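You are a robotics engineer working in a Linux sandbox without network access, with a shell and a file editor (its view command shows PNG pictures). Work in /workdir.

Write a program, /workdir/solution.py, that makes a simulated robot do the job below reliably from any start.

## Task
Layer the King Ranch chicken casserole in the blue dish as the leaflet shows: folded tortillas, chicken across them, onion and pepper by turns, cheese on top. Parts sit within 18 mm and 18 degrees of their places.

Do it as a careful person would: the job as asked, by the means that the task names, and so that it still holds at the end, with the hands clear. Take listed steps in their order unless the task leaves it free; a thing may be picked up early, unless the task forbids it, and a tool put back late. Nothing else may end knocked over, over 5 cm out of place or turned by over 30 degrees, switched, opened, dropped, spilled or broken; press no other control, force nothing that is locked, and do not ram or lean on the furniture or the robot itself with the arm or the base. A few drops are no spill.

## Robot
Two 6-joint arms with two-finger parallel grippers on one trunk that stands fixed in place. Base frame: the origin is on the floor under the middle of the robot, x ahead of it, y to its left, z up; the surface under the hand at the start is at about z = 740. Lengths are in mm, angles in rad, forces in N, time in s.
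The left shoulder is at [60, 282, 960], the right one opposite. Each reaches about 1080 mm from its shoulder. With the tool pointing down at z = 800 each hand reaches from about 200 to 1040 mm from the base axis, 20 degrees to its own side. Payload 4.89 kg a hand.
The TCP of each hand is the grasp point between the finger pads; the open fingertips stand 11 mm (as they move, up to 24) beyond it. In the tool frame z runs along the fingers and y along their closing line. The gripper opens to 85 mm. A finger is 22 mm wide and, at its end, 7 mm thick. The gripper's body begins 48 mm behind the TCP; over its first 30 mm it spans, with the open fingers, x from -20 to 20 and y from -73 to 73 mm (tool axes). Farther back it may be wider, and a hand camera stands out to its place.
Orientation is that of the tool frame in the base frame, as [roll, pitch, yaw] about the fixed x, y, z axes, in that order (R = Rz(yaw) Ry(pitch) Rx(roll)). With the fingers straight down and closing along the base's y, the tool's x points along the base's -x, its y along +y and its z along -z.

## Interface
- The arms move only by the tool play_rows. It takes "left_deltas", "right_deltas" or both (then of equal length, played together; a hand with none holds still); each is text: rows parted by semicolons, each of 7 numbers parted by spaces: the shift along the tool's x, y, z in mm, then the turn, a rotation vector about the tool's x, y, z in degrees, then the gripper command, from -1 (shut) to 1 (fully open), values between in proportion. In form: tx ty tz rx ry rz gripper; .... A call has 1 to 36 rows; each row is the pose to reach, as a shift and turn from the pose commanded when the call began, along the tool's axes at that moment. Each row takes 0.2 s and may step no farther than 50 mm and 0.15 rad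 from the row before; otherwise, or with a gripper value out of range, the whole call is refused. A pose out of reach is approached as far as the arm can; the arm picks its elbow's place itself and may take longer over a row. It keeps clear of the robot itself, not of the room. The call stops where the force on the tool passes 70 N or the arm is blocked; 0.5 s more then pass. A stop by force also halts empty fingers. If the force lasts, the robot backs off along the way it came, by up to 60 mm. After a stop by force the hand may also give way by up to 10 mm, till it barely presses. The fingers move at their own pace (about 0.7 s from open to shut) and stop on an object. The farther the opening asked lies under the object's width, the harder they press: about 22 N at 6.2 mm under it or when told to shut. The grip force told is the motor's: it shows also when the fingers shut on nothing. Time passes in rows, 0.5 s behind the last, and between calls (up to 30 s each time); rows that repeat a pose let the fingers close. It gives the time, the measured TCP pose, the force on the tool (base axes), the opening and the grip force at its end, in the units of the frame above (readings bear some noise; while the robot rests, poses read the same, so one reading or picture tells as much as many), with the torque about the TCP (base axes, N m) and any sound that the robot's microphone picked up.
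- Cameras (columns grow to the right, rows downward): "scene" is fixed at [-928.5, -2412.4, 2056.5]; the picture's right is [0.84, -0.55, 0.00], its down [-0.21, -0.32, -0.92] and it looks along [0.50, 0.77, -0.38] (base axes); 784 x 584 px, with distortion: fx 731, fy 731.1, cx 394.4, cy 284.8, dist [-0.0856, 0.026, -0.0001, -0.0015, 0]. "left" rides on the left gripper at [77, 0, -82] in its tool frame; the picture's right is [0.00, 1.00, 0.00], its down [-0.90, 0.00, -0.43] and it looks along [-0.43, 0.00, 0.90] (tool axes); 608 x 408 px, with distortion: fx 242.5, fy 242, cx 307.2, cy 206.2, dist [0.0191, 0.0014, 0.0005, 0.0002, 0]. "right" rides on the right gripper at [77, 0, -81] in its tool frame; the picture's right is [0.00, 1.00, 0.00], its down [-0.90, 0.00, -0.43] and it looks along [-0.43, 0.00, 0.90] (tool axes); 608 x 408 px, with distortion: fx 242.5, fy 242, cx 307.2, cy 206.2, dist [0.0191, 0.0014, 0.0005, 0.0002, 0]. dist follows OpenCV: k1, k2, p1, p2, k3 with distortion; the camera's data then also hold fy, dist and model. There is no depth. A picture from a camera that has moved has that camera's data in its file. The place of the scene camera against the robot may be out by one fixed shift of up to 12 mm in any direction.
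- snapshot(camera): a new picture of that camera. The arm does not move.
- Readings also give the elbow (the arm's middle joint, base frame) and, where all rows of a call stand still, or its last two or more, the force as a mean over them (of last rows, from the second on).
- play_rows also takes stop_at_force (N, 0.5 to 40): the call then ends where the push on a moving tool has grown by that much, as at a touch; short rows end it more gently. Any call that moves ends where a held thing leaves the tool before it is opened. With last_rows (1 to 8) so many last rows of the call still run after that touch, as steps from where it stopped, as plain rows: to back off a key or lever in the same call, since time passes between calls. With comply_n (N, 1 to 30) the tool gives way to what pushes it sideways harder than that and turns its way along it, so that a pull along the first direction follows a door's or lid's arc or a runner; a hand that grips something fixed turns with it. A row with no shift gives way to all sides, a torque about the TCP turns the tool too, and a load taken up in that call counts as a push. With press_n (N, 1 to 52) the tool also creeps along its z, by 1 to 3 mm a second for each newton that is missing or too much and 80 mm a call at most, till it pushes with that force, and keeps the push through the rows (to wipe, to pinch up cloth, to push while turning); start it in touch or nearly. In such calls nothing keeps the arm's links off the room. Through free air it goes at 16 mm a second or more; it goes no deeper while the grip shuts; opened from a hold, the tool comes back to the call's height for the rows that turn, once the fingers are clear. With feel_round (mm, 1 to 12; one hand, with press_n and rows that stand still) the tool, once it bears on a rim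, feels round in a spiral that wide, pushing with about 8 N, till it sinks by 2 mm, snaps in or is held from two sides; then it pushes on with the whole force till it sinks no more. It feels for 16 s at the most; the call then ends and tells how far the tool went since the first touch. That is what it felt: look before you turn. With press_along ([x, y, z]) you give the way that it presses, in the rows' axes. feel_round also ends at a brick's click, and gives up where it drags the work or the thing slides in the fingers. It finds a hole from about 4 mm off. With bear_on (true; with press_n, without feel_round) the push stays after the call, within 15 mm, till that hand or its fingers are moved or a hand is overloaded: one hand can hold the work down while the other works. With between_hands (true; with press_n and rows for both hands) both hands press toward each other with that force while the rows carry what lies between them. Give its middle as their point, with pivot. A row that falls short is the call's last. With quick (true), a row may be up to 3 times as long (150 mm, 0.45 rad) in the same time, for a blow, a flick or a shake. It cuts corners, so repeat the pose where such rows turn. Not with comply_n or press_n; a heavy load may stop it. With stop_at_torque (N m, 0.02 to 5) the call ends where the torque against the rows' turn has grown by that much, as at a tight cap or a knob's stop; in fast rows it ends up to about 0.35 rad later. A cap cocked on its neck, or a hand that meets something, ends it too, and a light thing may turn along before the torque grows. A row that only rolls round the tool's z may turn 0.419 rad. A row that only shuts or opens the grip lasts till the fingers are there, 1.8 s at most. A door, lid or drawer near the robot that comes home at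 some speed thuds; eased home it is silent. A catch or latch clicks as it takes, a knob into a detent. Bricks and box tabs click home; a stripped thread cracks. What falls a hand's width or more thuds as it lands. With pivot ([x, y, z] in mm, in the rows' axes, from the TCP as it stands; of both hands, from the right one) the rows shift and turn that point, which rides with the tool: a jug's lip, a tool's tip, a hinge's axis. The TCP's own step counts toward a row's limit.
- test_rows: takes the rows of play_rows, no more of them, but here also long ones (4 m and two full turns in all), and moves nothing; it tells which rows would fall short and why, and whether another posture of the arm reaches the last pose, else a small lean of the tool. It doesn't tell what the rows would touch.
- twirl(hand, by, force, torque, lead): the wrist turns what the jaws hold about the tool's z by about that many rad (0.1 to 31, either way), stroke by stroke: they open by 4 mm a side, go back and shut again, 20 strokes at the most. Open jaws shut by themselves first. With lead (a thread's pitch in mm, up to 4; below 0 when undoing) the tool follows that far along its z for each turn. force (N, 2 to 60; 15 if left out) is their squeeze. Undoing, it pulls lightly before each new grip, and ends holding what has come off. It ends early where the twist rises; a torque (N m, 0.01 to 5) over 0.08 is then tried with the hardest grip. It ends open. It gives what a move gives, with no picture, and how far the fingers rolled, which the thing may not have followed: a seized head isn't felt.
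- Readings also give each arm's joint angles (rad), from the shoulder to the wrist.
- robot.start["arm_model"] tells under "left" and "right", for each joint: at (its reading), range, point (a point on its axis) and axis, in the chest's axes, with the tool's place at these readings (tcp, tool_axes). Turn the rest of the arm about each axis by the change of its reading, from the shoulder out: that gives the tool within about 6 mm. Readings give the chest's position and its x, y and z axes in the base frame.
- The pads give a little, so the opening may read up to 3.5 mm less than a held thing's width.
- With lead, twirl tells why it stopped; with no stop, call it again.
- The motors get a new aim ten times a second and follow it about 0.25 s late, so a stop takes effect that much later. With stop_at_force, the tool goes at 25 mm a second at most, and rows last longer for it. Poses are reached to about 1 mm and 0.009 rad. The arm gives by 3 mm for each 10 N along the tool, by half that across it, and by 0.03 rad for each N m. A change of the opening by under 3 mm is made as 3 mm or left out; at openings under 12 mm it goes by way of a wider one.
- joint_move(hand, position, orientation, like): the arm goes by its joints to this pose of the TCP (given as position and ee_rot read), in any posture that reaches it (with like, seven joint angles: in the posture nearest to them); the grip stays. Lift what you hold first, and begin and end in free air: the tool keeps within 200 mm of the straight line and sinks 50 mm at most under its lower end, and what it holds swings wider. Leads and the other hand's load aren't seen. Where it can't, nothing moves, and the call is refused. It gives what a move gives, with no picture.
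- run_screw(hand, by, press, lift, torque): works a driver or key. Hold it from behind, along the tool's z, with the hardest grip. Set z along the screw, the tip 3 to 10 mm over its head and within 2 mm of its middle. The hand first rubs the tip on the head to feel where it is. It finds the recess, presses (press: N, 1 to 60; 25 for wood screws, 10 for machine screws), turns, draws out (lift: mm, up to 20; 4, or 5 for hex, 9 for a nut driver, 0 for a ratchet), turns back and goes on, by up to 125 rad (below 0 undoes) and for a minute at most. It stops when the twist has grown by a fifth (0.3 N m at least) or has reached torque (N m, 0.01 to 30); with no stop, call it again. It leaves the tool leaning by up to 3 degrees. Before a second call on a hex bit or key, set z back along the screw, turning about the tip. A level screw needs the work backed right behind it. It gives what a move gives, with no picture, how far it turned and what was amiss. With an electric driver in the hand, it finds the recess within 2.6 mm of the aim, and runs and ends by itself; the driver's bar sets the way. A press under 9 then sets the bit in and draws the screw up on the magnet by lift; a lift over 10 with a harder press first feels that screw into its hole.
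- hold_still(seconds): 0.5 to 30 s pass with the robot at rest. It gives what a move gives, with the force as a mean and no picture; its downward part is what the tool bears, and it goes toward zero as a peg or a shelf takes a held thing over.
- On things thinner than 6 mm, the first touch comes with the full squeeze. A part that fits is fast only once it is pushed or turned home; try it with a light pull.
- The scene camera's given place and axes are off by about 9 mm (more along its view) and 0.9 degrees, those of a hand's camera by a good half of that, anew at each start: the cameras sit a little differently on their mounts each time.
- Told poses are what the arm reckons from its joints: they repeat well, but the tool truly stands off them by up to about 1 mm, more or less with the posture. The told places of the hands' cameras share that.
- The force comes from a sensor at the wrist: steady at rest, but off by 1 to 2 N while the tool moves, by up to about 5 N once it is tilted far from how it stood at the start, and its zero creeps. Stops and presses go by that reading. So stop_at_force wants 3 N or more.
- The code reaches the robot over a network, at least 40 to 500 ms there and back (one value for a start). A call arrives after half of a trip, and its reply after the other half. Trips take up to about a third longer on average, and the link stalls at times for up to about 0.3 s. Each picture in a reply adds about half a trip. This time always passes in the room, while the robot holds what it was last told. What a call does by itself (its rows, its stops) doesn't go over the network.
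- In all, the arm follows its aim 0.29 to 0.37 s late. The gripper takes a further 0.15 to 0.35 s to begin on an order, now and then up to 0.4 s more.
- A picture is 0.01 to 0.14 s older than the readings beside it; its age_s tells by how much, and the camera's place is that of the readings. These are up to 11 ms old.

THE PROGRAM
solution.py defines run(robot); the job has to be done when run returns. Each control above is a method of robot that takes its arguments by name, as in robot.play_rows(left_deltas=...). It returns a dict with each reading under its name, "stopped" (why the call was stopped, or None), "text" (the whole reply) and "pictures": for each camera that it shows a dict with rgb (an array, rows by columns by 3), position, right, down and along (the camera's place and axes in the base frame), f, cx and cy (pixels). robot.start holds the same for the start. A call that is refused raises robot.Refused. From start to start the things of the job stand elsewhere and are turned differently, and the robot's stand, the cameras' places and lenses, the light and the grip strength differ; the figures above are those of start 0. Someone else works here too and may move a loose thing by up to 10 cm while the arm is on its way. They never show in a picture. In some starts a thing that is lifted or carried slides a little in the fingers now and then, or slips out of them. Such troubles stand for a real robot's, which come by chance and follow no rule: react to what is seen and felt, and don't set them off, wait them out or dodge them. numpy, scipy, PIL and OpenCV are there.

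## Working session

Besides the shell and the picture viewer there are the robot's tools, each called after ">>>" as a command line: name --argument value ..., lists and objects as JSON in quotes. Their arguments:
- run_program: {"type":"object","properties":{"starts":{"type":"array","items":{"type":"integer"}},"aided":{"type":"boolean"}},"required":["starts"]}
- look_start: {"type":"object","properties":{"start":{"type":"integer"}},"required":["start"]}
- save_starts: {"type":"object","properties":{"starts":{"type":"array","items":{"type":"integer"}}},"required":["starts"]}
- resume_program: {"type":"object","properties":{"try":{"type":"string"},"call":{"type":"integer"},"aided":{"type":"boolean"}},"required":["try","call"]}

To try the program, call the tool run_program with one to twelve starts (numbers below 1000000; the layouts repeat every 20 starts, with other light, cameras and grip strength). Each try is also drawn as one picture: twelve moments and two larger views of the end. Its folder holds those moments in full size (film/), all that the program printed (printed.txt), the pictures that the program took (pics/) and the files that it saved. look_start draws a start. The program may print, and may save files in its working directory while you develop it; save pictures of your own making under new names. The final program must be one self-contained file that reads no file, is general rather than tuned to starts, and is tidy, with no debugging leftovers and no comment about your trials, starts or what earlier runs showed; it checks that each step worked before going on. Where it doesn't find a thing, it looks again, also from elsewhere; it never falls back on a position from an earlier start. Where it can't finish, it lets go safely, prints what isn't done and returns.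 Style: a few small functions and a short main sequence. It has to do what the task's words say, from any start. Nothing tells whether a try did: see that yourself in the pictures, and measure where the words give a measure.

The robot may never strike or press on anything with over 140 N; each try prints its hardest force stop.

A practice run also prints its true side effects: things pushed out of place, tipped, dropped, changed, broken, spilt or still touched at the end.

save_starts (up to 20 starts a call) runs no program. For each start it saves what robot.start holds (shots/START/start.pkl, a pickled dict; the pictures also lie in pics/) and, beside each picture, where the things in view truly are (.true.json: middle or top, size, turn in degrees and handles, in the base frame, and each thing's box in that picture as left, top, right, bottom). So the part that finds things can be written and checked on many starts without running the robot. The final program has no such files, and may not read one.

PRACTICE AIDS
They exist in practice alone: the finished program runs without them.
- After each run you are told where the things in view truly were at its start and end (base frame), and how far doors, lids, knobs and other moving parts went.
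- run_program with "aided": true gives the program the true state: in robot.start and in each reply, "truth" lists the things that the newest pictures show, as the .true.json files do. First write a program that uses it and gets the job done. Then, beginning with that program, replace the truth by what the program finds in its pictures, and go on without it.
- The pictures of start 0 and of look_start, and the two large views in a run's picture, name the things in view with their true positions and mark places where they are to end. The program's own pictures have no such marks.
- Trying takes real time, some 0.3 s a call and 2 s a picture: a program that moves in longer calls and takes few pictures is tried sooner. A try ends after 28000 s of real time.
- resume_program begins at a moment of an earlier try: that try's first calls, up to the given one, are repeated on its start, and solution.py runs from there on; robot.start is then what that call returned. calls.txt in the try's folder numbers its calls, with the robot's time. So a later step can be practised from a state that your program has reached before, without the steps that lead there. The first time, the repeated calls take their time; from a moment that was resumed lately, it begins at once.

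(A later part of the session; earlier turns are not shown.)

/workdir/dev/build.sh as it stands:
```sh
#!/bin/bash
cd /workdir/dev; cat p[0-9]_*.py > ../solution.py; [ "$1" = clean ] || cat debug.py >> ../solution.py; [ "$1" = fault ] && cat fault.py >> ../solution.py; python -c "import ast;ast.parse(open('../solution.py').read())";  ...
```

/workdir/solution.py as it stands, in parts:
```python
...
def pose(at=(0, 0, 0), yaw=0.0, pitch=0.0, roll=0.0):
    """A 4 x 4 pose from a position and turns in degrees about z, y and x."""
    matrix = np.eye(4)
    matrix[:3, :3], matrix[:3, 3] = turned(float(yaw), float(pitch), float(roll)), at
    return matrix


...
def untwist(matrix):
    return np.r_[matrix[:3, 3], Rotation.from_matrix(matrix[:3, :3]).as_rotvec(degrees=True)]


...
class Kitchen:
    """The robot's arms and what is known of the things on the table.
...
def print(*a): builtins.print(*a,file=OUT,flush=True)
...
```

```bash
cd /workdir/dev; cat p6*.py p7*.py
```

```text
# ---------------------------------------------------------------- planning

Grasp = namedtuple("Grasp", "cost tool width opening weak held goal")
Release = namedtuple("Release", "cost tool part")
LET_GO = 5
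BUDGET = 50.0
TOLERANCE, NEARLY = 14, 45


def turns(place):
    """The poses in which a part fills a place: chicken and cheese may lie either way round."""
    return [place.pose, place.pose @ pose(yaw=180)] if place.shape in (CHICKEN, CHEESE) else [place.pose]


def miss(part, place):
    """How far a part is from a place: the larger of millimetres, with height counted twice, and degrees."""
    if part.shape is not place.shape:
        return np.inf
    errors = [untwist(np.linalg.inv(at) @ part.pose) for at in turns(place)]
    return min(max(np.linalg.norm(error[:3] * (1, 1, 2)), np.linalg.norm(error[3:])) for error in errors)


def tightness(points, obstacles):
    """Infinite where the points touch something, and else the higher the less room they have."""
    nearest = gap(points, obstacles).min()
    if nearest < 0.4:
        return np.inf
    return 10 * max(0, 1.4 - nearest) + 1.5 * max(0, 6 - gap(points + (0, 0, 5), obstacles).min())


def around(at, solids):
    """The solids that a hand working at this pose could meet."""
    return [solid for solid in solids
            if np.linalg.norm(solid.centre - at[:3, 3]) < 130 + np.linalg.norm(solid.shape.extent)]


def plan_release(arm, held, width, goal, obstacles, budget=BUDGET):
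    """The best way to let go of a held part at its goal: leaning, shifted or higher where room is short.

    A part that is held on edge is leant so far over, with its edge on the ground, that it falls flat.
    """
    to_tool = np.linalg.inv(held.pose)
    along = (goal if standing(held) else goal @ to_tool)[:3, 0]
    across = unit(np.cross((0, 0, 1), along))
    ways = (((32, -32, 40, -40), (0,), (1, 3)) if standing(held)
            else ((0, 5, -5, 10, -10, 15, -15, 20, -20), (0, 12, -12), (1.5, 4.5, 8, 12)))
    options = [(0.4 * abs(shift) + 0.06 * shift ** 2 + 0.25 * abs(lean) + 0.6 * abs(pitch) + 0.35 * drop,
                shift, lean, pitch, drop) for shift, lean, pitch, drop in product((0, 2.5, -2.5, 5, -5, 8, -8), *ways)]
    obstacles = around(goal, obstacles)
    if not standing(held) and abs(arm.posture(goal @ to_tool)[2]) > 165:
        return None
    best = Release(budget, None, None)
    for cost, shift, lean, pitch, drop in sorted(options):
        if cost >= best.cost:
            break
        part = Solid(held.shape, twist(np.r_[goal[:3, 3] + across * shift, along * lean + across * pitch])
                     @ pose(-goal[:3, 3]) @ goal)
        part.pose[2, 3] += goal[2, 3] - held.shape.height / 2 + drop - part.hull()[:, 2].min()
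        tool = part.pose @ to_tool
        if arm.reaches(tool):
            cost += tightness(np.vstack([carry(tool, hand(min(round(width) + LET_GO, WIDE))), part.hull()]), obstacles)
            if cost < best.cost and arm.gets_to(tool):
                best = Release(cost, tool, part)
    return best if best.part else None


@lru_cache(maxsize=None)
def grasp_options(shape, upright):
    """The ways to take a part, the best first, as (cost, seat, width, pitch, roll, depth, opening, flip, weak).

    upright is 0 for a part that lies flat, and 1 or -1 as its y points up or down. A part that stands
    on edge is taken by its faces or, if it is short enough, by its ends.
    """
    def weakness(lack):
        return 0.3 * abs(lack) + 0.25 * max(0, lack - 2) ** 2 + 2 * max(0, lack + 2.5 - shape.height / 2)

    places, pitches, options = shape.seats, (0, 15, -15, 30, -30, 45, -45), []
    if upright:
        pitches, on_edge, length = pitches[:5], pose(roll=-90 * upright), round(2 * shape.extent[0])
        places = [(pose(seat[:3, 3]) @ on_edge, shape.height, 0.3 * poorness + 0.4 * (12 - upright * seat[1, 3]))
                  for seat, _, poorness in places]
        places += [(pose((0, 12 * upright, aside)) @ on_edge @ pose(yaw=90), length, 4 + abs(aside) / 3)
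                   for aside in (0, 4, -4, 8, -8) if length < WIDE - 6]
    for (seat, width, poorness), pitch, roll, shallow, (spare, narrowness), flip in product(
            places, pitches, (0, 4, -4, 8, -8, 12, -12, 17, -17, 24, -24), (-3, -1.5, *range(9)),
            ((14, 0), (9, 1.5), (6, 4)), (0, 180)):
        depth, step = shape.height / 2 - 2.5 - shallow, width / 2 * np.sin(np.radians(abs(roll)))
        if shallow + step < shape.height - 5:
            cost = poorness + 0.12 * abs(pitch) + 0.2 * abs(roll) + weakness(shallow + step) + weakness(shallow - step)
            options.append((cost + narrowness, seat, width, pitch, roll, depth, min(width + spare, WIDE), flip,
                            shallow + step > shape.height / 2 - 2))
    return sorted(options, key=lambda option: option[0])


def plan_grasp(arm, part, obstacles, goals=(), budget=BUDGET):
    """The best way to take a part; with goals, the best from which it can also be laid at one of them."""
    best, releases, near = Grasp(budget, *[None] * 6), {}, around(part.pose, obstacles)
    upright = np.sign(part.pose[2, 1]) * standing(part)
    for cost, seat, width, pitch, roll, depth, opening, flip, weak in grasp_options(part.shape, upright):
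        if cost >= best.cost:
            break
        into_seat = pose(yaw=flip) @ DOWN @ pose((0, 0, depth - fingertip(width)))
        tool = part.pose @ seat @ pose(pitch=pitch, roll=roll) @ into_seat
        tips = carry(tool, hand(width)[:18])
        if gap(tips, near).min() < 0.4 or not arm.reaches(tool):
            continue
        points = np.vstack([carry(tool, hand(opening)), tips])
        cost += 0.06 * tilt(tool) + tightness(points, near)
        way = [-tool[:3, 2] * back for back in (12, 25, 40)] + [(0, 0, up) for up in (12, 25, 45)]
        if cost >= best.cost or not arm.gets_to(tool) or any(gap(points + step, near).min() < 0.4 for step in way):
            continue
        held = Solid(part.shape, np.linalg.inv(seat @ pose(pitch=pitch) @ into_seat))
        for goal in goals:
            key = id(seat), pitch, flip, round(depth / 2), id(goal)
            if key not in releases:
                releases[key] = plan_release(arm, held, width, goal, obstacles, best.cost - cost)
            if releases[key] and cost + releases[key].cost < best.cost:
                best = Grasp(cost + releases[key].cost, tool, width, opening, weak, held, goal)
        if not goals:
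            best = Grasp(cost, tool, width, opening, weak, held, None)
    return best if best.held else None


def plan_press(arm, part, way, obstacles):
    """The pose in which the shut fingers, set on top of the part, can draw it that way; None if there is none."""
    top = carry(part.pose, part.shape.seats[0][0][:3, 3]) + (0, 0, part.shape.height / 2)
    bearing, steps = heading(top - arm.base), np.linspace(0, way, 8)[:, None]
    for lean, turn in product((0, 15, 30), (0, 180, 90, -90)):
        tool = (pose(top, bearing, -lean) @ pose(yaw=heading(part.pose[:3, 0]) - bearing + turn) @ DOWN
                @ pose((0, 0, -fingertip(0) - lean / 7)))
        if (arm.gets_to(tool) and arm.gets_to(pose(way) @ tool)
                and gap(carry(tool, hand(0)) + steps, obstacles).min() > 2):
            return tool
    return None


def plan_drag(arm, part, place, obstacles):
    """For a part that is hard to take: the fingers' pose on it and the way to draw it to its place, or else clear."""
    near, hull = around(part.pose, obstacles), part.hull() + (0, 0, 4)
    home, level = (place.centre - part.centre) * (1, 1, 0), pose(place.centre, heading(part.pose[:3, 0]))
    if 8 < np.linalg.norm(home) < NEARLY and miss(Solid(part.shape, level), place) < TOLERANCE:
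        return plan_press(arm, part, home, near), home
    best, least, touching = (None, None), 20, min(gap(hull, near).min(), 1) - 1
    for length, direction in product((25, 45, 70), range(0, 360, 30)):
        way = pose(yaw=direction)[:3, 0] * length
        tool = plan_press(arm, part, way, near)
        if tool is not None and gap(hull + np.linspace(0, way, 8)[:, None], near).min() > touching:
            grasp = plan_grasp(arm, Solid(part.shape, pose(way) @ part.pose), obstacles, budget=least - length / 20)
            if grasp and not grasp.weak:
                best, least = (tool, way), grasp.cost + length / 20
    return best


# ---------------------------------------------------------------- the work

CLOSE = ((-35, 60, 195, 0), (-35, -60, 195, 0), (-105, 0, 195, 0))
HIGH = ((-70, 0, 330, 0),)
SLANT = ((-150, 0, 280, 0),)
ROUND_DISH = ((-50, 0, 310, 0), (-75, -35, 350, 80), (-75, 35, 350, -80))
INTO_DISH = ((-50, 55, 245, 0), (-50, -55, 245, 0))
BOARD_TO_WALL = 630


class Kitchen:
    """The robot's arms and what is known of the things on the table.

    fixed holds the furniture, the leaflet and the finished layers, parts all that is still loose or
    in the layer at hand, places that layer's places, and mishaps the spots where a try went wrong.
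    """

    def __init__(self, robot):
        self.arms = Arm(robot, "right"), Arm(robot, "left")
        self.busy, self.searches = self.arms[1], 0
        self.dish, self.fixed, self.parts, self.places, self.mishaps = None, [], [], [], []

    def use(self, arm):
        """Make room for this arm."""
        if arm is not self.busy:
            self.busy.travel(self.busy.rest)
        self.busy = arm
        return arm

    def find_dish(self):
        for x, y in product((630, 430, 830), (40, -260, 300)):
            for view in self.use(self.arms[y > 100]).look((x, y, TABLE), ((-85, 0, 420, 0),)):
                for _, guess in scan(view, [DISH], (250, -600, RIM), (1100, 700, RIM))[:3]:
                    dish, sure = fit(Solid(DISH, guess.pose @ pose((0, 0, -DISH.height / 2))), [view], [],
                                     (30, 30, 10, 1, 1, 10), (20, 14, 9, 6, 4))
                    if sure > 0.5:
                        return pose((*dish.centre[:2], RIM - DISH.height), wrap(2 * heading(dish.pose[:3, 0])) / 2)
        raise Stuck("the blue dish was not found")

    def sweep(self, arm, xs, ys):
        """Views from high over the arm's side of the table."""
        return [view for x in xs for y in (ys if x == xs[0] else ys[::-1])
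                for view in self.use(arm).look(carry(self.dish, np.array([x, arm.sign * y, 8.0])), HIGH)]

    def true_up(self, arm):
        """Calibrate the arm's camera on the dish, which the first arm thereby places; gives the views taken."""
        views = []
        for stations in (ROUND_DISH, INTO_DISH, HIGH):
            views += self.use(arm).look(self.dish[:3, 3], stations) + self.sweep(arm, (190, -40), (0, 300))
            dish, correction, sure = calibrate(views, self.dish)
            if sure > 0.7:
                break
        else:
            raise Stuck(f"the {arm.side} camera does not show the dish clearly")
        if not self.fixed:
            self.dish, self.fixed = dish, furniture(dish)
        arm.correction, arm.bias = correction, dish[:3, 3] - self.dish[:3, 3]
        arm.pose[:3, 3] -= arm.bias
        for view in views:
            view.pose = pose(-arm.bias) @ view.told @ correction
        colours = (view.colour(self.fixed[1]) for view in views)
        arm.cast[:] = next((colour for colour in colours if colour is not None), 0)
        return views

    def get_ready(self):
        """Find the dish, true up both cameras on it, and find the leaflet and the parts."""
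        self.dish = self.find_dish()
        self.arms[1].wall = self.dish[1, 3] + BOARD_TO_WALL
        views = [view for arm in self.arms for view in self.true_up(arm)]
        self.fixed.append(find_leaflet(views, self.dish))
        self.note(views, self.dish[:3, 3], 700)

    def note(self, views, middle, radius, inside=False, astray=False, favour=0):
        """Bring the parts round a point, inside the dish or outside it, up to date; gives those seen.

        astray also looks for parts that stand on edge, lean on the dish or lie on others, its rim or its handles.
        favour lowers the bar for the foods of the layer at hand.
        """
        def box(shapes, near, far, side, floor, hidden=(), roll=0):
            low = np.maximum(middle[:2] - radius, self.dish[:2, 3] - (near, side))
            high = np.minimum(middle[:2] + radius, self.dish[:2, 3] + (far, side))
            return shapes, np.r_[low, floor + SCAN_HEIGHT], high, hidden, roll

        def gone(old):
            missed = old in known and any(Edges(view, old, 3, self.fixed[:4] + found).share > 0.8 for view in views)
            displaced = any(overlap(old, part) or part.gap(old.hull()).min() < -3 for part in found)
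            return missed or displaced and (old in known or not self.in_dish(old))

        at_hand = [food for food in FOODS if food in [place.shape for place in self.places]]
        to_come = [food for food in FOODS if food not in [solid.shape for solid in self.fixed]]
        if inside:
            wall, floor = self.fixed[1], self.places[0].hull()[:, 2].min()
            boxes = [box(at_hand, 115, 115, 165, floor)]
        else:
            wall, floor = self.fixed[0], self.dish[2, 3]
            boxes = [box(to_come, 330, 420, 620, floor, [self.fixed[0], self.fixed[5]])]
        hints = [hint for food in at_hand if astray or favour
                 for level in {floor, min(floor, self.dish[2, 3] + 22)} for hint in scan_wall(views, food, wall, level)]
        if astray:
            boxes += [box(at_hand, 220, 220, 270, self.dish[2, 3] + height, roll=roll)
                      for height, roll in ((35, 0), (70, 0), (20, 90), (50, 90))]
        known = [old for old in self.parts
                 if self.in_dish(old) == inside and (inside or np.all(np.abs(old.centre - middle) < radius - 50))]
        likely = known + [place for place in self.places if inside and place not in self.placed()]
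        found = [part for part in find(views, boxes, likely, hints, self.fixed, dict.fromkeys(at_hand, favour))
                 if self.in_dish(part) == inside]
        found = [part for part in found if supported(part, self.fixed, self.parts + found)]
        self.parts = [old for old in self.parts if not gone(old)] + found
        return found

    def in_dish(self, part):
        return self.fixed[1].plan_gap(part.centre) < 15

    def placed(self):
        """The filled places of the layer at hand, each with its part."""
        return {place: part for place, part in product(self.places, self.parts)
                if miss(part, place) < TOLERANCE + min(self.tries(part), 3)}

    def obstacles(self, without=None):
        return self.fixed + [part for part in self.parts if part is not without]

    def follow_dish(self, arm):
        """Find the dish anew after it has been shifted, and shift what belongs to it likewise."""
        rough = self.find_dish()
        wall, sure = fit_dish(rough, self.use(arm).look(rough[:3, 3], ROUND_DISH))
        if sure > 0.5:
            shift = wall.pose @ np.linalg.inv(self.fixed[0].pose)
            for solid in self.fixed[:4] + self.fixed[6:] + self.places + list(filter(self.in_dish, self.parts)):
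                solid.pose = shift @ solid.pose
            self.dish = shift @ self.dish

    def inspect(self, arm, astray=False, favour=0):
        """See how the dish stands and how the layer lies in it; where a part is missing, look from more sides."""
        stations = INTO_DISH + astray * (SLANT + HIGH)
        views = self.use(arm).look(self.dish[:3, 3], stations)
        wall, sure = fit_dish(self.dish, views)
        if sure < 0.55 or miss(wall, self.fixed[0]) > 2.5:
            self.follow_dish(arm)
            views = arm.look(self.dish[:3, 3], stations)
        middle, count = self.dish[:3, 3], len(self.parts)
        self.note(views, middle, 280, inside=True, astray=astray, favour=favour)
        if astray:
            self.note(views, middle, 280, astray=True, favour=favour)
        elif len(self.parts) < count:
            self.inspect(arm, astray=True)

    def look_round(self, arm, point):
        """Look for a part that has been moved, dropped or dragged near a point."""
        spot = np.r_[point[:2], self.dish[2, 3]]
        if self.fixed[1].plan_gap(spot) > -30:
            self.note(arm.look(spot + (0, 0, 50), CLOSE[:2] + HIGH), spot, 260, astray=True)
        if self.fixed[1].plan_gap(spot) < 30:
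            self.inspect(arm, astray=True)

    def search(self):
        """Look over the dish and the whole table afresh, from other places and with a more open mind each time."""
        favour = 0.05 * min(self.searches, 2)
        self.inspect(self.busy, astray=True, favour=favour)
        xs, ys = ((200, -100), (40, 330)) if self.searches % 2 else ((260, 60, -160), (140, 430))
        for arm in sorted(self.arms, key=lambda arm: arm is not self.busy):
            self.note(self.sweep(arm, xs, ys), self.dish[:3, 3], 700, favour=favour + 0.05)
        self.searches += 1

    def examine(self, arm, part):
        """The part as it is seen from close by; None if it is no longer there."""
        views = self.use(arm).look(part.centre, CLOSE)
        found = [new for new in self.note(views, part.centre, 190, self.in_dish(part)) if new.shape is part.shape
                 and np.linalg.norm(new.centre - part.centre) < 35 and new not in self.placed().values()]
        if not found:
            self.mishaps.append(part.centre)
            self.look_round(arm, part.centre)
        return found[0] if found else None

    def tries(self, part):
        return sum(np.linalg.norm(part.centre - spot) < 20 for spot in self.mishaps)

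    def arms_for(self, part):
        """The arms that may work on a part, that of its own side first."""
        side = part.centre[1] - self.dish[1, 3]
        return [arm for arm in self.arms[::-1 if side > 0 else 1] if arm.sign * side > -150]

    def plan(self, parts, place):
        """The best (part, arm, grasp) for a place; failing that, one by which to lay a part down better.

        What stands on edge, or lies astray in the dish and may hide another part, goes to the board first.
        """
        pairs = [(part, arm) for part in parts for arm in self.arms_for(part)]
        for goals in (turns(place), ()):
            best, least = None, np.inf
            for part, arm in pairs:
                extra = 3 * (arm is not self.busy) + 8 * self.tries(part)
                aims = goals
                if goals and (standing(part) or self.in_dish(part)):
                    aims = self.spare_places(part, place)[:16]
                grasp = plan_grasp(arm, part, self.obstacles(part), aims, min(BUDGET, least - extra))
                if grasp:
                    best, least = (part, arm, grasp), grasp.cost + extra
            if best:
                return best
        return None

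    def drag(self, part, place):
        """Draw a part home or into the open, with the shut fingers lightly on it; False if there is no way to."""
        for arm in self.arms_for(part):
            tool, way = plan_drag(arm, part, place, self.obstacles(part))
            if tool is not None:
                self.use(arm).asked = 0
                if arm.travel(pose((0, 0, 25)) @ tool):
                    arm.ease(pose((0, 0, -8)) @ tool, step=1)
                    arm.play([arm.pose] * 4 + line(arm.pose, pose(way) @ arm.pose, 3),
                             press_n=4, press_along=list(-arm.pose[2, :3]))
                    arm.travel(arm.raised(arm.pose))
                self.mishaps.append(part.centre)
                part.pose = pose(way) @ part.pose
                self.look_round(arm, part.centre)
                return True
        return False

    def pick(self, arm, part, grasp):
        """Take the part, if it is still where it was, and lift it; False if that did not work."""
        above, leeway = grasp.tool @ pose((0, 0, -40)), self.tries(part)
        self.use(arm).asked = grasp.opening
        if not arm.travel(above):
            return False
        seen, sure = fit(part, [arm.snapshot()], self.fixed[:1], (10, 10, 1, 1, 1, 10))
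        if sure < 0.65 - 0.2 * leeway or miss(seen, part) > 5 + 3 * leeway:
            return False
        if arm.ease(grasp.tool @ pose((0, 0, 1.5 * min(leeway, 3)))) < 4.5 + 2.5 * leeway:
            arm.grip(grasp.width - part.shape.pinch)
            if not arm.holds(3):
                arm.grip(arm.asked - 3)
        if not arm.holds():
            arm.let_go(grasp.opening)
            return False
        self.parts.remove(part)
        arm.load = Solid(part.shape, np.linalg.inv(arm.pose) @ grasp.tool @ grasp.held.pose)
        arm.play(line(arm.pose, pose((0, 0, 25)) @ arm.pose, 9))
        return True

    def spare_places(self, part, place):
        """Free places on the board, the best first, each with the part turned as for its place or any other way."""
        height = (BOARD.height + part.shape.height) / 2
        spots = carry(self.fixed[4].pose, np.array(list(product(range(-130, 140, 10), range(-340, 350, 10), [height]))))
        things = np.vstack([solid.hull() for solid in self.obstacles() if solid.shape is not BOARD])
        room = cKDTree(things[:, :2]).query(spots[:, :2])[0] * (self.fixed[1].plan_gap(spots) > 0)
        worth = np.minimum(room, part.shape.extent[0] + 35) - 0.05 * np.linalg.norm(spots - part.centre, axis=1)
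        return [pose(spot, heading(place.pose[:3, 0]) + turn) for spot in spots[np.argsort(-worth)[:60:12]]
                for turn in (0, 180, 45, -45, 90, -90, 135, -135)]

    def put(self, arm, width, goal):
        """Lay the load at the goal, allowing for a slide in the fingers; the part as laid, or None."""
        for _ in range(2):
            release = plan_release(arm, arm.load, width, goal, self.obstacles())
            if not (release and arm.travel(arm.raised(release.tool)) and arm.holds()):
                return None
            before, arm.load = arm.load, find_load(arm.snapshot(), arm.pose, arm.load)
            if arm.load is before:
                break
        else:
            return None
        if arm.ease(release.tool) > 10 or not arm.holds():
            return None
        arm.let_go(round(width) + LET_GO)
        return Solid(release.part.shape, pose((*(release.part.centre - goal[:3, 3])[:2], 0)) @ goal)

    def deliver(self, arm, part, grasp, place):
        """Lay the load at its place, else on the board for a new grasp, and see where it has ended."""
        goals = [] if grasp.goal is None else [grasp.goal]
        for goal in goals + self.spare_places(part, place):
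            if not arm.holds():
                break
            laid = self.put(arm, grasp.width, goal)
            if laid:
                self.parts.append(laid)
                self.inspect(arm, astray=not self.in_dish(laid))
                return
        arm.set_down()
        self.look_round(arm, arm.pose[:3, 3])

    def bring(self, place, spare):
        """One try at bringing one of the spare parts to its place."""
        part = min(spare, key=self.tries)
        part, arm, _ = self.plan(spare, place) or (part, self.arms_for(part)[0], None)
        part = self.examine(arm, part)
        if not part:
            return
        _, arm, grasp = self.plan([part], place) or (None, None, None)
        tries = self.tries(part)
        doubtful = not grasp or tries % 2 == 0 and (tries > 0 or grasp.weak)
        if not (doubtful and self.drag(part, place)) and grasp and self.pick(arm, part, grasp):
            self.deliver(arm, part, grasp, place)
        self.mishaps.append(part.centre)

    def lay(self, height, layer):
        """Fill the places of one layer, seeing first to what is lost or has gone astray in the dish."""
        self.places = [Solid(shape, self.dish @ pose((x, y, height + shape.height / 2), yaw))
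                       for shape, x, y, yaw in layer]
        for _ in range(len(layer) + 16):
            placed = self.placed()
            empty = [place for place in self.places if place not in placed]
            loose = [part for part in self.parts if part not in placed.values()]
            if not empty:
                self.fixed, self.parts, self.searches = self.fixed + list(placed.values()), loose, 0
                return
            wanted = [part for part in loose if part.shape in [place.shape for place in empty]]
            strays = [part for part in wanted if self.in_dish(part) and self.tries(part) < 5]
            if strays:
                empty.sort(key=lambda place: (place.shape is not strays[0].shape, min(miss(strays[0], place), NEARLY)))
            place = empty[0]
            spare = strays[:1] or [part for part in wanted if part.shape is place.shape]
            if spare and (sum(self.tries(part) < 3 for part in wanted) >= len(empty) or self.searches >= 2):
                self.bring(place, spare)
            else:
                self.search()
        raise Stuck(f"no {place.shape.name} could be brought to its place")

    def clear_hands(self):
        self.busy.set_down()
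        self.busy.travel(self.busy.rest)


def run(robot):
    kitchen, layers = Kitchen(robot), list(RECIPE)
    try:
        kitchen.get_ready()
        while layers:
            kitchen.lay(*layers[0])
            layers.pop(0)
    except (Stuck, robot.Refused) as trouble:
        left = dict.fromkeys(shape.name for _, layer in layers for shape, *_ in layer)
        print(f"Not finished: {trouble}. Still to be laid: {', '.join(left)}.")
    kitchen.clear_hands()
```

```bash
cd /workdir/dev; cat debug.py; echo ------; cat fault.py; echo ------; cat wallfault.py; echo ------; cat resume.py; echo -----; cat /tmp/w1.sh; ls /workdir/runs | tail -20
```

```text
# ---- development harness
import pickle, time, traceback, io
from PIL import Image
import builtins
OUT=open('log.txt','w')
def print(*a): builtins.print(*a,file=OUT,flush=True)
LOG=[];STATE={'tag':'','truth':None,'t':0}
np.set_printoptions(precision=1,suppress=True,linewidth=200)
KIND={'folded tortilla':TORTILLA,'chicken piece':CHICKEN,'half onion slice':ONION,'green pepper strip':GREEN_PEPPER,'red pepper strip':RED_PEPPER,'cheese slice':CHEESE}
def P(so): return None if so is None else '%s@%s y%.0f t%.0f'%(so.shape.name,so.centre-STATE.get('D',0),heading(so.pose[:3,0]),tilt(so.pose))
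def ser(parts): return [(p.shape.name,p.pose.copy()) for p in parts]
class Proxy:
    def __init__(s,r): s.r=r;s.start=r.start;s.Refused=r.Refused;s.n=0
    def play_rows(s,**k):
        o=s.r.play_rows(**k);s.n+=1;STATE['t']=o['time_s'];STATE['n']=s.n
        side='left' if 'left_deltas' in k else 'right'
        if o['stopped']: print('   STOP',s.n,STATE['tag'],o['stopped'][:70],o[side+'_position'],o[side+'_wrist_force'],o[side+'_gripper_width'],o[side+'_gripper_force'])
        return o
    def snapshot(s,**k):
        o=s.r.snapshot(**k);s.n+=1;STATE['truth']=o.get('truth');return o
def wrapm(cls,name,after):
    f=getattr(cls,name)
    def g(self,*a,**k):
        old=STATE['tag']
        if cls is Kitchen: STATE['tag']=name
        t0=time.process_time()
        try: r=f(self,*a,**k)
        finally: STATE['tag']=old
        STATE['cpu']=time.process_time()-t0
        after(self,r,*a,**k);return r
    setattr(cls,name,g)
def snap(arm,v):
    if arm.load and STATE['truth']:
        so=Solid(arm.load.shape,arm.pose@arm.load.pose);T=[t for t in STATE['truth'] if KIND.get(t['name']) is so.shape]
        if T:
            t=min(T,key=lambda t:np.linalg.norm(so.centre-t['centre']));e=(t['centre']-so.centre)@arm.pose[:3,:3]
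            print('   inhand err',e,'yaw %.0f'%wrap(2*(t['yaw']+(0 if so.shape in(CHICKEN,CHEESE) else 90)-heading(so.pose[:3,0]))).__mul__(.5),'tilt',t['tilt'],'%.0f'%tilt(so.pose),'SLID' if np.linalg.norm(e)>4 else '')
    K=STATE['K'];pic=dict(v.picture)
    LOG.append(dict(tag=STATE['tag'],n=STATE.get('n'),side=arm.side,pic=pic,T=arm.pose.copy(),w=arm.opening,corr=arm.correction,cast=arm.cast.copy(),bias=arm.bias,truth=STATE['truth'],dish=K.dish,
        load=arm.load and ser([arm.load])[0],parts=ser(K.parts),done=ser(K.fixed[6:]),leaflet=K.fixed[5].pose if len(K.fixed)>5 else None))
def terr(so):
    T=[t for t in STATE['truth'] or [] if KIND.get(t['name']) is so.shape]
    if not T: return ''
    t=min(T,key=lambda t:np.linalg.norm(so.centre-t['centre']));return 'err %s tilt %s'%(so.centre-t['centre'],t['tilt'])
def ready(K,r):
    STATE['D']=K.dish[:3,3]*(1,1,0);print('dish',untwist(K.dish),'bias',K.arms[1].bias,'leaflet',K.fixed[5].centre,'parts',len(K.parts),[sum(p.shape is f for p in K.parts) for f in FOODS],'cpu %.0f'%STATE['cpu'])
wrapm(Arm,'snapshot',snap)
wrapm(Arm,'grip',lambda a,r,w:print('   grip %.1f -> %.1f %.1fN'%(w,a.opening,a.squeeze)))
wrapm(Arm,'ease',lambda a,r,g,**k:r>1.5 and print('   ease short %.1f'%r))
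wrapm(Arm,'travel',lambda a,r,g:r or print('   TRAVEL failed',a.side,g[:3,3],a.pose[:3,3]))
wrapm(Kitchen,'get_ready',ready)
wrapm(Kitchen,'plan',lambda K,r,parts,place:print('  plan',len(parts),P(place),'->',r and '%s cost %.1f open %d tilt %.0f held %s %s'%(r[1].side,r[2].cost,r[2].opening,tilt(r[2].tool),r[2].held.centre,'REGRASP' if r[2].goal is None else ''),'cpu %.0f'%STATE['cpu']))
wrapm(Kitchen,'examine',lambda K,r,arm,part:print('#%d t=%.0f examine'%(STATE['n'],STATE['t']),P(r) if r else 'GONE '+P(part),r and '%.2f'%r.sure,r and terr(r)))
wrapm(Kitchen,'pick',lambda K,r,*a:print('  pick',r,'last %.2f %.1f'%getattr(K,'last',(0,0))))
wrapm(Kitchen,'put',lambda K,r,*a:print('  put',P(r)))
wrapm(Kitchen,'drag',lambda K,r,p,pl:print('  DRAG',r,P(p),'cpu %.0f'%STATE['cpu']))
wrapm(Kitchen,'deliver',lambda K,r,*a:None)
wrapm(Kitchen,'note',lambda K,r,*a,**k:k.get('astray') and print('  ASTRAY',k.get('inside'),[P(p)+' %.2f '%p.sure+terr(p) for p in r if p.shape in [q.shape for q in K.places]],'cpu %.0f'%STATE['cpu']))
_ch=choose
def choose(fitted,e):
    for s,p in fitted: p.sure=s
    return _ch(fitted,e)
_fit=fit
def fit(so,*a):
    r=_fit(so,*a)
    if STATE['tag']=='pick': STATE['K'].last=r[1],miss(r[0],so)
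    return r
_fl=find_load
def find_load(v,t,load):
    r=_fl(v,t,load)
    if r is not load: print('   SLIDE seen',r.centre-load.centre)
    return r
wrapm(Kitchen,'search',lambda K,r,*a:print('  SEARCH',[sum(p.shape is f for p in K.parts) for f in FOODS]))
def insp(K,r,*a,**k):
    print('  seen',' | '.join('%s %d %d %d y%.0f t%.0f'%(p.shape.name[:3],*np.rint(p.centre-STATE['D']),heading(p.pose[:3,0]),tilt(p.pose)) for p in K.parts if K.in_dish(p)))
    T=[t for t in STATE['truth'] or [] if t['name'] in KIND and np.all(np.abs(np.array(t['centre'])-STATE['D'])[:2]<(95,145))]
    if T and K.parts:
        T=[t for t in T if KIND[t['name']] in [p.shape for p in K.parts if K.in_dish(p)]]
        print('  truth',' | '.join('%s %d %d %d y%d t%d'%(t['name'][:3],*np.rint(np.array(t['centre'])-STATE['D']),t['yaw'],t['tilt']) for t in T))
wrapm(Kitchen,'inspect',insp)
wrapm(Kitchen,'__init__',lambda K,r,robot:STATE.update(K=K))
_run=run
def run(robot):
    try: _run(Proxy(robot))
    except Exception: print(traceback.format_exc())
    K=STATE['K']
    try:
        K.use(K.busy).look(K.dish[:3,3],HIGH);K.clear_hands()
        T=[t for t in STATE['truth'] or [] if t['name'] in KIND];bad=[];worst=0
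        for h,layer in RECIPE:
            for sh,x,y,yaw in layer:
                pl=K.dish@pose((x,y,h+sh.height/2),yaw);c=[t for t in T if KIND[t['name']] is sh]
                if not c: bad.append(sh.name);continue
                t=min(c,key=lambda t:np.linalg.norm(pl[:3,3]-t['centre']));d=np.linalg.norm(pl[:3,3]-t['centre'])
                a=wrap(t['yaw']+90);a=wrap(2*a)/2 if sh in(CHICKEN,CHEESE) else a
                if max(d,abs(a),t['tilt'])>12: bad.append('%s %.0f %.0f %.0f'%(sh.name,d,a,t['tilt']))
                worst=max(worst,d,abs(a),t['tilt'])
        print('RESULT worst %.0f'%worst,bad)
    except Exception: print(traceback.format_exc())
    print('END t=%.0f cpu=%.0f'%(STATE['t'],time.process_time()))
    pickle.dump(LOG,open('log.pkl','wb'))
wrapm(Kitchen,'follow_dish',lambda K,r,*a:(STATE.update(D=K.dish[:3,3]*(1,1,0)),print('  FOLLOW dish False',untwist(K.dish))))
------

# ---- fault injection
import random
_travel=Arm.travel
RNG=[None]
def travel(self,goal):
    K=STATE['K']
    if RNG[0] is None: RNG[0]=random.Random(int(1000*self.pose[0,3]+self.opening*77)+int(K.arms[1].pose[1,3]*100))
    R=RNG[0]
    if self.load and STATE['tag']=='put' and self.holds() and K.fixed[1].plan_gap(goal[:3,3])<0 and K.fixed[1].plan_gap(self.pose[:3,3])>29.9 and not STATE.get('skip') and R.random()<0.4:
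        a,b=self.raised(self.pose),goal
        fs=[f for f in np.linspace(0,1,60) if K.fixed[1].plan_gap(a[:3,3]*(1-f)+b[:3,3]*f)<29.9 or f>0.999]
        f=R.uniform(max(0,fs[0]-0.15),1)
        mid=a@twist(untwist(np.linalg.inv(a)@b)*f)
        if not self.reaches(mid): mid=pose(mid[:3,3]-b[:3,3])@b
        _travel(self,self.raised(mid));ask=self.asked;self.asked=min(85,ask+25);self.play([self.pose]*3);self.grip(ask)
        print('  FAULT dropped at',self.pose[:3,3]-STATE['D']);STATE['skip']=True
        return False
    if self.load and STATE['tag']=='put': STATE['skip']=False
    return _travel(self,goal)
Arm.travel=travel
------

# ---- fault injection over the wall
import random
_travel=Arm.travel
RNG=[None]
def wd(K,p): return max(abs(p[0]-K.dish[0,3])-93,abs(p[1]-K.dish[1,3])-143)
def travel(self,goal):
    K=STATE['K']
    if RNG[0] is None: RNG[0]=random.Random(int(1000*self.pose[0,3]+self.opening*77)+int(K.arms[1].pose[1,3]*100))
    R=RNG[0]
    if self.load and STATE['tag']=='put' and self.holds() and wd(K,goal[:3,3])<0 and wd(K,self.pose[:3,3])>25 and not STATE.get('skip') and R.random()<0.5:
        a,b=self.raised(self.pose),goal;d=R.uniform(-14,22)
        mids=[a@twist(untwist(np.linalg.inv(a)@b)*f) for f in np.linspace(0,1,200)]
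        mid=min(mids,key=lambda m:abs(wd(K,(m@self.load.pose)[:3,3])-d))
        if not self.reaches(mid): mid=pose(mid[:3,3]-b[:3,3])@b
        _travel(self,self.raised(mid));ask=self.asked;self.asked=min(85,ask+25);self.play([self.pose]*3);self.grip(ask)
        print('  FAULT dropped',self.load.shape.name,'d %.0f'%d,self.pose[:3,3]-STATE['D']);STATE['skip']=True
        return False
    if self.load and STATE['tag']=='put': STATE['skip']=False
    return _travel(self,goal)
Arm.travel=travel
------


# ---- resume harness: layers before LAYER count as done
def resume_run(robot):
    K=Kitchen(robot)
    for a in K.arms: a.asked=WIDE
    K.busy=min(K.arms,key=lambda a:np.linalg.norm(a.pose[:2,3]-(650,0)))
    K.get_ready()
    K.parts=[p for p in K.parts if not K.in_dish(p)]
    for h,layer in RECIPE[:LAYER]:
        K.fixed+=[Solid(s,K.dish@pose((x,y,h+s.height/2),yaw)) for s,x,y,yaw in layer]
    h,layer=RECIPE[LAYER];K.places=[Solid(s,K.dish@pose((x,y,h+s.height/2),yaw)) for s,x,y,yaw in layer]
    K.parts=[p for p in K.parts if p.shape not in [f.shape for f in K.fixed]]
    K.look_round(K.use(K.arms[0]),K.dish[:3,3]+SPOT)
    print([t for t in STATE['truth'] if t['name'] in KIND and KIND[t['name']] is layer[0][0]])
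    if EXTRA: EXTRA(K)
    try:
        for l in RECIPE[LAYER:]: K.lay(*l)
    except Stuck as e: print('Not fin',e)
    K.clear_hands()
_run=resume_run
EXTRA=None
-----
for d in "$@"; do echo == $d; grep -E "ASTRAY.*(tilt [1-9][0-9]|t[1-9][0-9] )|examine.*tilt [1-9][0-9]|SLID|STOP|False|GONE|SEARCH|REGRASP|> None|RESULT|Trace|Error|DRAG|FAULT|Not fin|END" /workdir/runs/$d/log.txt | python3 -c "
import sys,re
for l in sys.stdin:
    l=l.rstrip()
    if 'ASTRAY' in l:
        ps=[p for p in re.findall(r\"'([^']*)'\",l) if re.search(r'tilt [1-9]\d|t[1-9]\d ',p)]
        l='  AS '+l.split()[1]+' '+' | '.join(ps)
    l=re.sub(r'(\d)\.\d*(?=[ \]])',lambda m:m.group(0) if m.group(1)=='0' and len(m.group(0))==4 else m.group(1),l);l=re.sub(r' +',' ',l)
    print(l[:170])
" | uniq; done
035_start125
035_start128
035_start129
035_start130
035_start134
035_start136
036_start140
036_start142
036_start144
036_start146
036_start147
036_start152
036_start155
036_start157
036_start158
036_start159
037_start140
038_start140
039_start140
040_start159
```

```bash
cd /workdir/dev; cat > shiftfault.py <<'EOF'

# ---- belief about the dish is shifted just before two inspections
_insp=Kitchen.inspect
CNT=[0]
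def inspect2(K,*a,**k):
    CNT[0]+=1
    if CNT[0] in (3,7):
        d=K.dish[:3,3].copy()
        shift=pose(d+((14,-22,0) if CNT[0]==3 else (-5,3,0)),6 if CNT[0]==3 else 0)@pose(-d)
        print('  FAULT dish belief shifted; was',untwist(K.dish))
        for solid in K.fixed[:4]+K.fixed[6:]+K.places+list(filter(K.in_dish,K.parts)): solid.pose=shift@solid.pose
        K.dish=shift@K.dish
    return _insp(K,*a,**k)
Kitchen.inspect=inspect2
EOF
./build.sh; cat shiftfault.py >> ../solution.py
```

```text
1373 ../solution.py
```

>>> run_program --starts '[140,159]' --aided true

```text
start 140: the program ran to its end; ended at 1162 s after 464 calls; force stops 0; side effects: none; picture: runs/041_start140/film.png
truly, at the start (base frame, mm): folded tortilla middle [565.0, 295.0, 761.0], turned -90.0 degrees; folded tortilla middle [565.0, 375.0, 761.0], turned -90.0 degrees; folded tortilla middle [735.0, 295.0, 761.0], turned -90.0 degrees; folded tortilla middle [776.0, 383.0, 761.0], turned 89.0 degrees; chicken piece middle [437.0, -189.0, 749.0], turned 81.0 degrees; chicken piece middle [610.0, -186.0, 763.0], turned -90.0 degrees; chicken piece middle [690.0, -186.0, 763.0], turned -90.0 degrees; chicken piece middle [770.0, -186.0, 763.0], turned -90.0 degrees; half onion slice middle [532.0, -233.0, 761.0], turned 170.0 degrees; half onion slice middle [650.0, -298.0, 761.0], turned -90.0 degrees; half onion slice middle [840.0, -224.0, 757.0], turned 10.0 degrees; green pepper strip middle [564.0, 487.0, 758.0], turned -169.0 degrees; red pepper strip middle [793.0, 493.0, 757.0], turned -52.0 degrees; cheese slice middle [805.0, 185.0, 759.0], turned 30.0 degrees; cheese slice middle [763.0, 74.0, 759.0], turned 180.0 degrees; cheese slice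 middle [803.0, -53.0, 759.0], turned 107.0 degrees
truly, at the end (base frame, mm): folded tortilla middle [580.0, 39.0, 769.0], turned -90.0 degrees; folded tortilla middle [580.0, 166.0, 769.0], turned -91.0 degrees; folded tortilla middle [580.0, -21.0, 769.0], turned -91.0 degrees; folded tortilla middle [578.0, 104.0, 769.0], turned -90.0 degrees; chicken piece middle [545.0, 8.0, 785.0], turned 91.0 degrees; chicken piece middle [614.0, 8.0, 785.0], turned -90.0 degrees; chicken piece middle [613.0, 132.0, 785.0], turned -90.0 degrees; chicken piece middle [546.0, 132.0, 785.0], turned -90.0 degrees; half onion slice middle [578.0, 166.0, 801.0], turned -91.0 degrees; half onion slice middle [581.0, -31.0, 801.0], turned -91.0 degrees; half onion slice middle [581.0, 69.0, 801.0], turned -90.0 degrees; green pepper strip middle [580.0, 120.0, 801.0], turned -94.0 degrees; red pepper strip middle [580.0, 21.0, 801.0], turned -90.0 degrees; cheese slice middle [579.0, 71.0, 813.0], turned 90.0 degrees; cheese slice middle [579.0, -19.0, 813.0], turned -90.0 degrees; cheese slice middle [580.0, 157.0, 813.0], turned 90.0 degrees

start 159: the program ran to its end; ended at 900 s after 406 calls; force stops 0; side effects: none; picture: runs/041_start159/film.png
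truly, at the start (base frame, mm): folded tortilla middle [615.0, 195.0, 761.0], turned -90.0 degrees; folded tortilla middle [615.0, 275.0, 761.0], turned -90.0 degrees; folded tortilla middle [820.0, 173.0, 761.0], turned -100.0 degrees; folded tortilla middle [785.0, 275.0, 761.0], turned -90.0 degrees; chicken piece middle [537.0, -285.0, 763.0], turned -107.0 degrees; chicken piece middle [660.0, -286.0, 763.0], turned -90.0 degrees; chicken piece middle [740.0, -286.0, 763.0], turned -90.0 degrees; chicken piece middle [820.0, -286.0, 763.0], turned -90.0 degrees; half onion slice middle [551.0, -441.0, 761.0], turned 46.0 degrees; half onion slice middle [665.0, -413.0, 761.0], turned -166.0 degrees; half onion slice middle [793.0, -399.0, 761.0], turned 81.0 degrees; green pepper strip middle [575.0, 377.0, 761.0], turned -104.0 degrees; red pepper strip middle [759.0, 377.0, 761.0], turned -9.0 degrees; cheese slice middle [770.0, 39.0, 759.0], turned -96.0 degrees; cheese slice middle [793.0, -56.0, 759.0], turned 154.0 degrees; cheese slice middle [873.0, -165.0, 759.0], turned -95.0 degrees
truly, at the end (base frame, mm): folded tortilla middle [630.0, -62.0, 769.0], turned -90.0 degrees; folded tortilla middle [631.0, 65.0, 769.0], turned -90.0 degrees; folded tortilla middle [631.0, 4.0, 769.0], turned -90.0 degrees; folded tortilla middle [629.0, -122.0, 769.0], turned -90.0 degrees; chicken piece middle [664.0, 33.0, 785.0], turned -89.0 degrees; chicken piece middle [663.0, -94.0, 785.0], turned -90.0 degrees; chicken piece middle [595.0, 31.0, 785.0], turned -90.0 degrees; chicken piece middle [596.0, -92.0, 785.0], turned -90.0 degrees; half onion slice middle [629.0, -128.0, 801.0], turned -90.0 degrees; half onion slice middle [628.0, 67.0, 801.0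], turned -90.0 degrees; half onion slice middle [629.0, -29.0, 801.0], turned -90.0 degrees; green pepper strip middle [630.0, 19.0, 801.0], turned -90.0 degrees; red pepper strip middle [629.0, -76.0, 801.0], turned -91.0 degrees; cheese slice middle [630.0, -30.0, 813.0], turned -91.0 degrees; cheese slice middle [629.0, 57.0, 813.0], turned 89.0 degrees; cheese slice middle [629.0, -118.0, 813.0], turned -90.0 degrees
```

```bash
cd /workdir/runs; bash /tmp/w1.sh 041_start140 041_start159; grep -n -E "FOLLOW|FAULT|^dish" 041_start1*/log.txt
```

```text
== 041_start140
 FAULT dish belief shifted; was [579 69 754 0 0 -0]
 FOLLOW dish False [579 69 754 0 -0 -0 ]
 STOP 114 drag stopped in row 13 (left hand): the force on the tool changed by as muc [564.9, 295.7, 792] [0.1, 0.3, 1] 0 32.7
 DRAG True tortilla@[ 7 237 758] y-0 t1 cpu 54
 pick False last 0.16 3.1
 FAULT dish belief shifted; was [579 69 754 0 -0 -0 ]
 FOLLOW dish False [579 69 754 0 -0 -0]
 STOP 226 put stopped in row 13 (right hand): the force on the tool changed by as mu [612.6, 7.1, 804] [0.2, 1.2, 0] 43 14.1
#279 t=710 examine green pepper@[-14 417 754 ] y-74 t27 0.95 err [ 0 -0 -4 ] tilt 27
 inhand err [ 0 1 -4] yaw -1 tilt 1 0 SLID
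#321 t=810 examine red pepper@[212 423 753 ] y35 t18 0.94 err [-1 -0 -4 ] tilt 18
 STOP 328 put stopped in row 9 (left hand): the held thing left the tool; the comman [765.9, 397.3, 916] [0.8, 0.7, -0] 6 0.1
 AS None red pepper@[193 408 755] y41 t89 0.89 err [-1 -1 -2] tilt 90
#339 t=852 examine red pepper@[194 409 755] y41 t90 0.90 err [-0 -0 -2] tilt 90
#384 t=985 examine onion@[ 259 -293 754] y98 t27 1 err [-1 -0 -2] tilt 29
RESULT worst 6 []
END t=1162 cpu=296
== 041_start159
 FAULT dish belief shifted; was [628 -30 754 0 0 -0 ]
 FOLLOW dish False [628 -30 754 0 -0 0]
 STOP 159 put stopped in row 5 (right hand): the held thing left the tool; the comma [797.8, -255.5, 867] [0.6, 0.4, 1] 39 0.1
 FAULT dish belief shifted; was [628 -30 754 0 -0 0]
 FOLLOW dish False [628 -30 754 0 -0 -0]
#284 t=630 examine onion@[ -78 -411 757] y138 t18 1 err [-1 -1 -3] tilt 18
RESULT worst 5 []
END t=900 cpu=144
041_start140/log.txt:1:dish [579.5  69.3 754.    0.    0.   -0.1] bias [-0.4  2.1  0. ] leaflet [971.5  69.4 848.4] parts 16 [4, 4, 3, 1, 1, 3] cpu 61
041_start140/log.txt:30:  FAULT dish belief shifted; was [579.5  69.3 754.    0.    0.   -0.1]
041_start140/log.txt:31:  FOLLOW dish False [579.3  69.3 754.    0.   -0.   -0. ]
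041_start140/log.txt:77:  FAULT dish belief shifted; was [579.3  69.3 754.    0.   -0.   -0. ]
041_start140/log.txt:78:  FOLLOW dish False [579.3  69.  754.    0.   -0.   -0.1]
041_start159/log.txt:1:dish [628.4 -30.6 754.    0.    0.   -0. ] bias [1.5 1.7 0. ] leaflet [1021.5  -13.6  850. ] parts 16 [4, 4, 3, 1, 1, 3] cpu 48
041_start159/log.txt:30:  FAULT dish belief shifted; was [628.4 -30.6 754.    0.    0.   -0. ]
041_start159/log.txt:31:  FOLLOW dish False [628.4 -30.7 754.    0.   -0.    0.1]
041_start159/log.txt:81:  FAULT dish belief shifted; was [628.4 -30.7 754.    0.   -0.    0.1]
041_start159/log.txt:82:  FOLLOW dish False [628.4 -30.6 754.    0.   -0.   -0.1]
```

```bash
cd /workdir/dev; ./build.sh clean; awk 'length>120' ../solution.py; mkdir -p old/v42; cp p*.py old/v42/
```

```text
1269 ../solution.py
```

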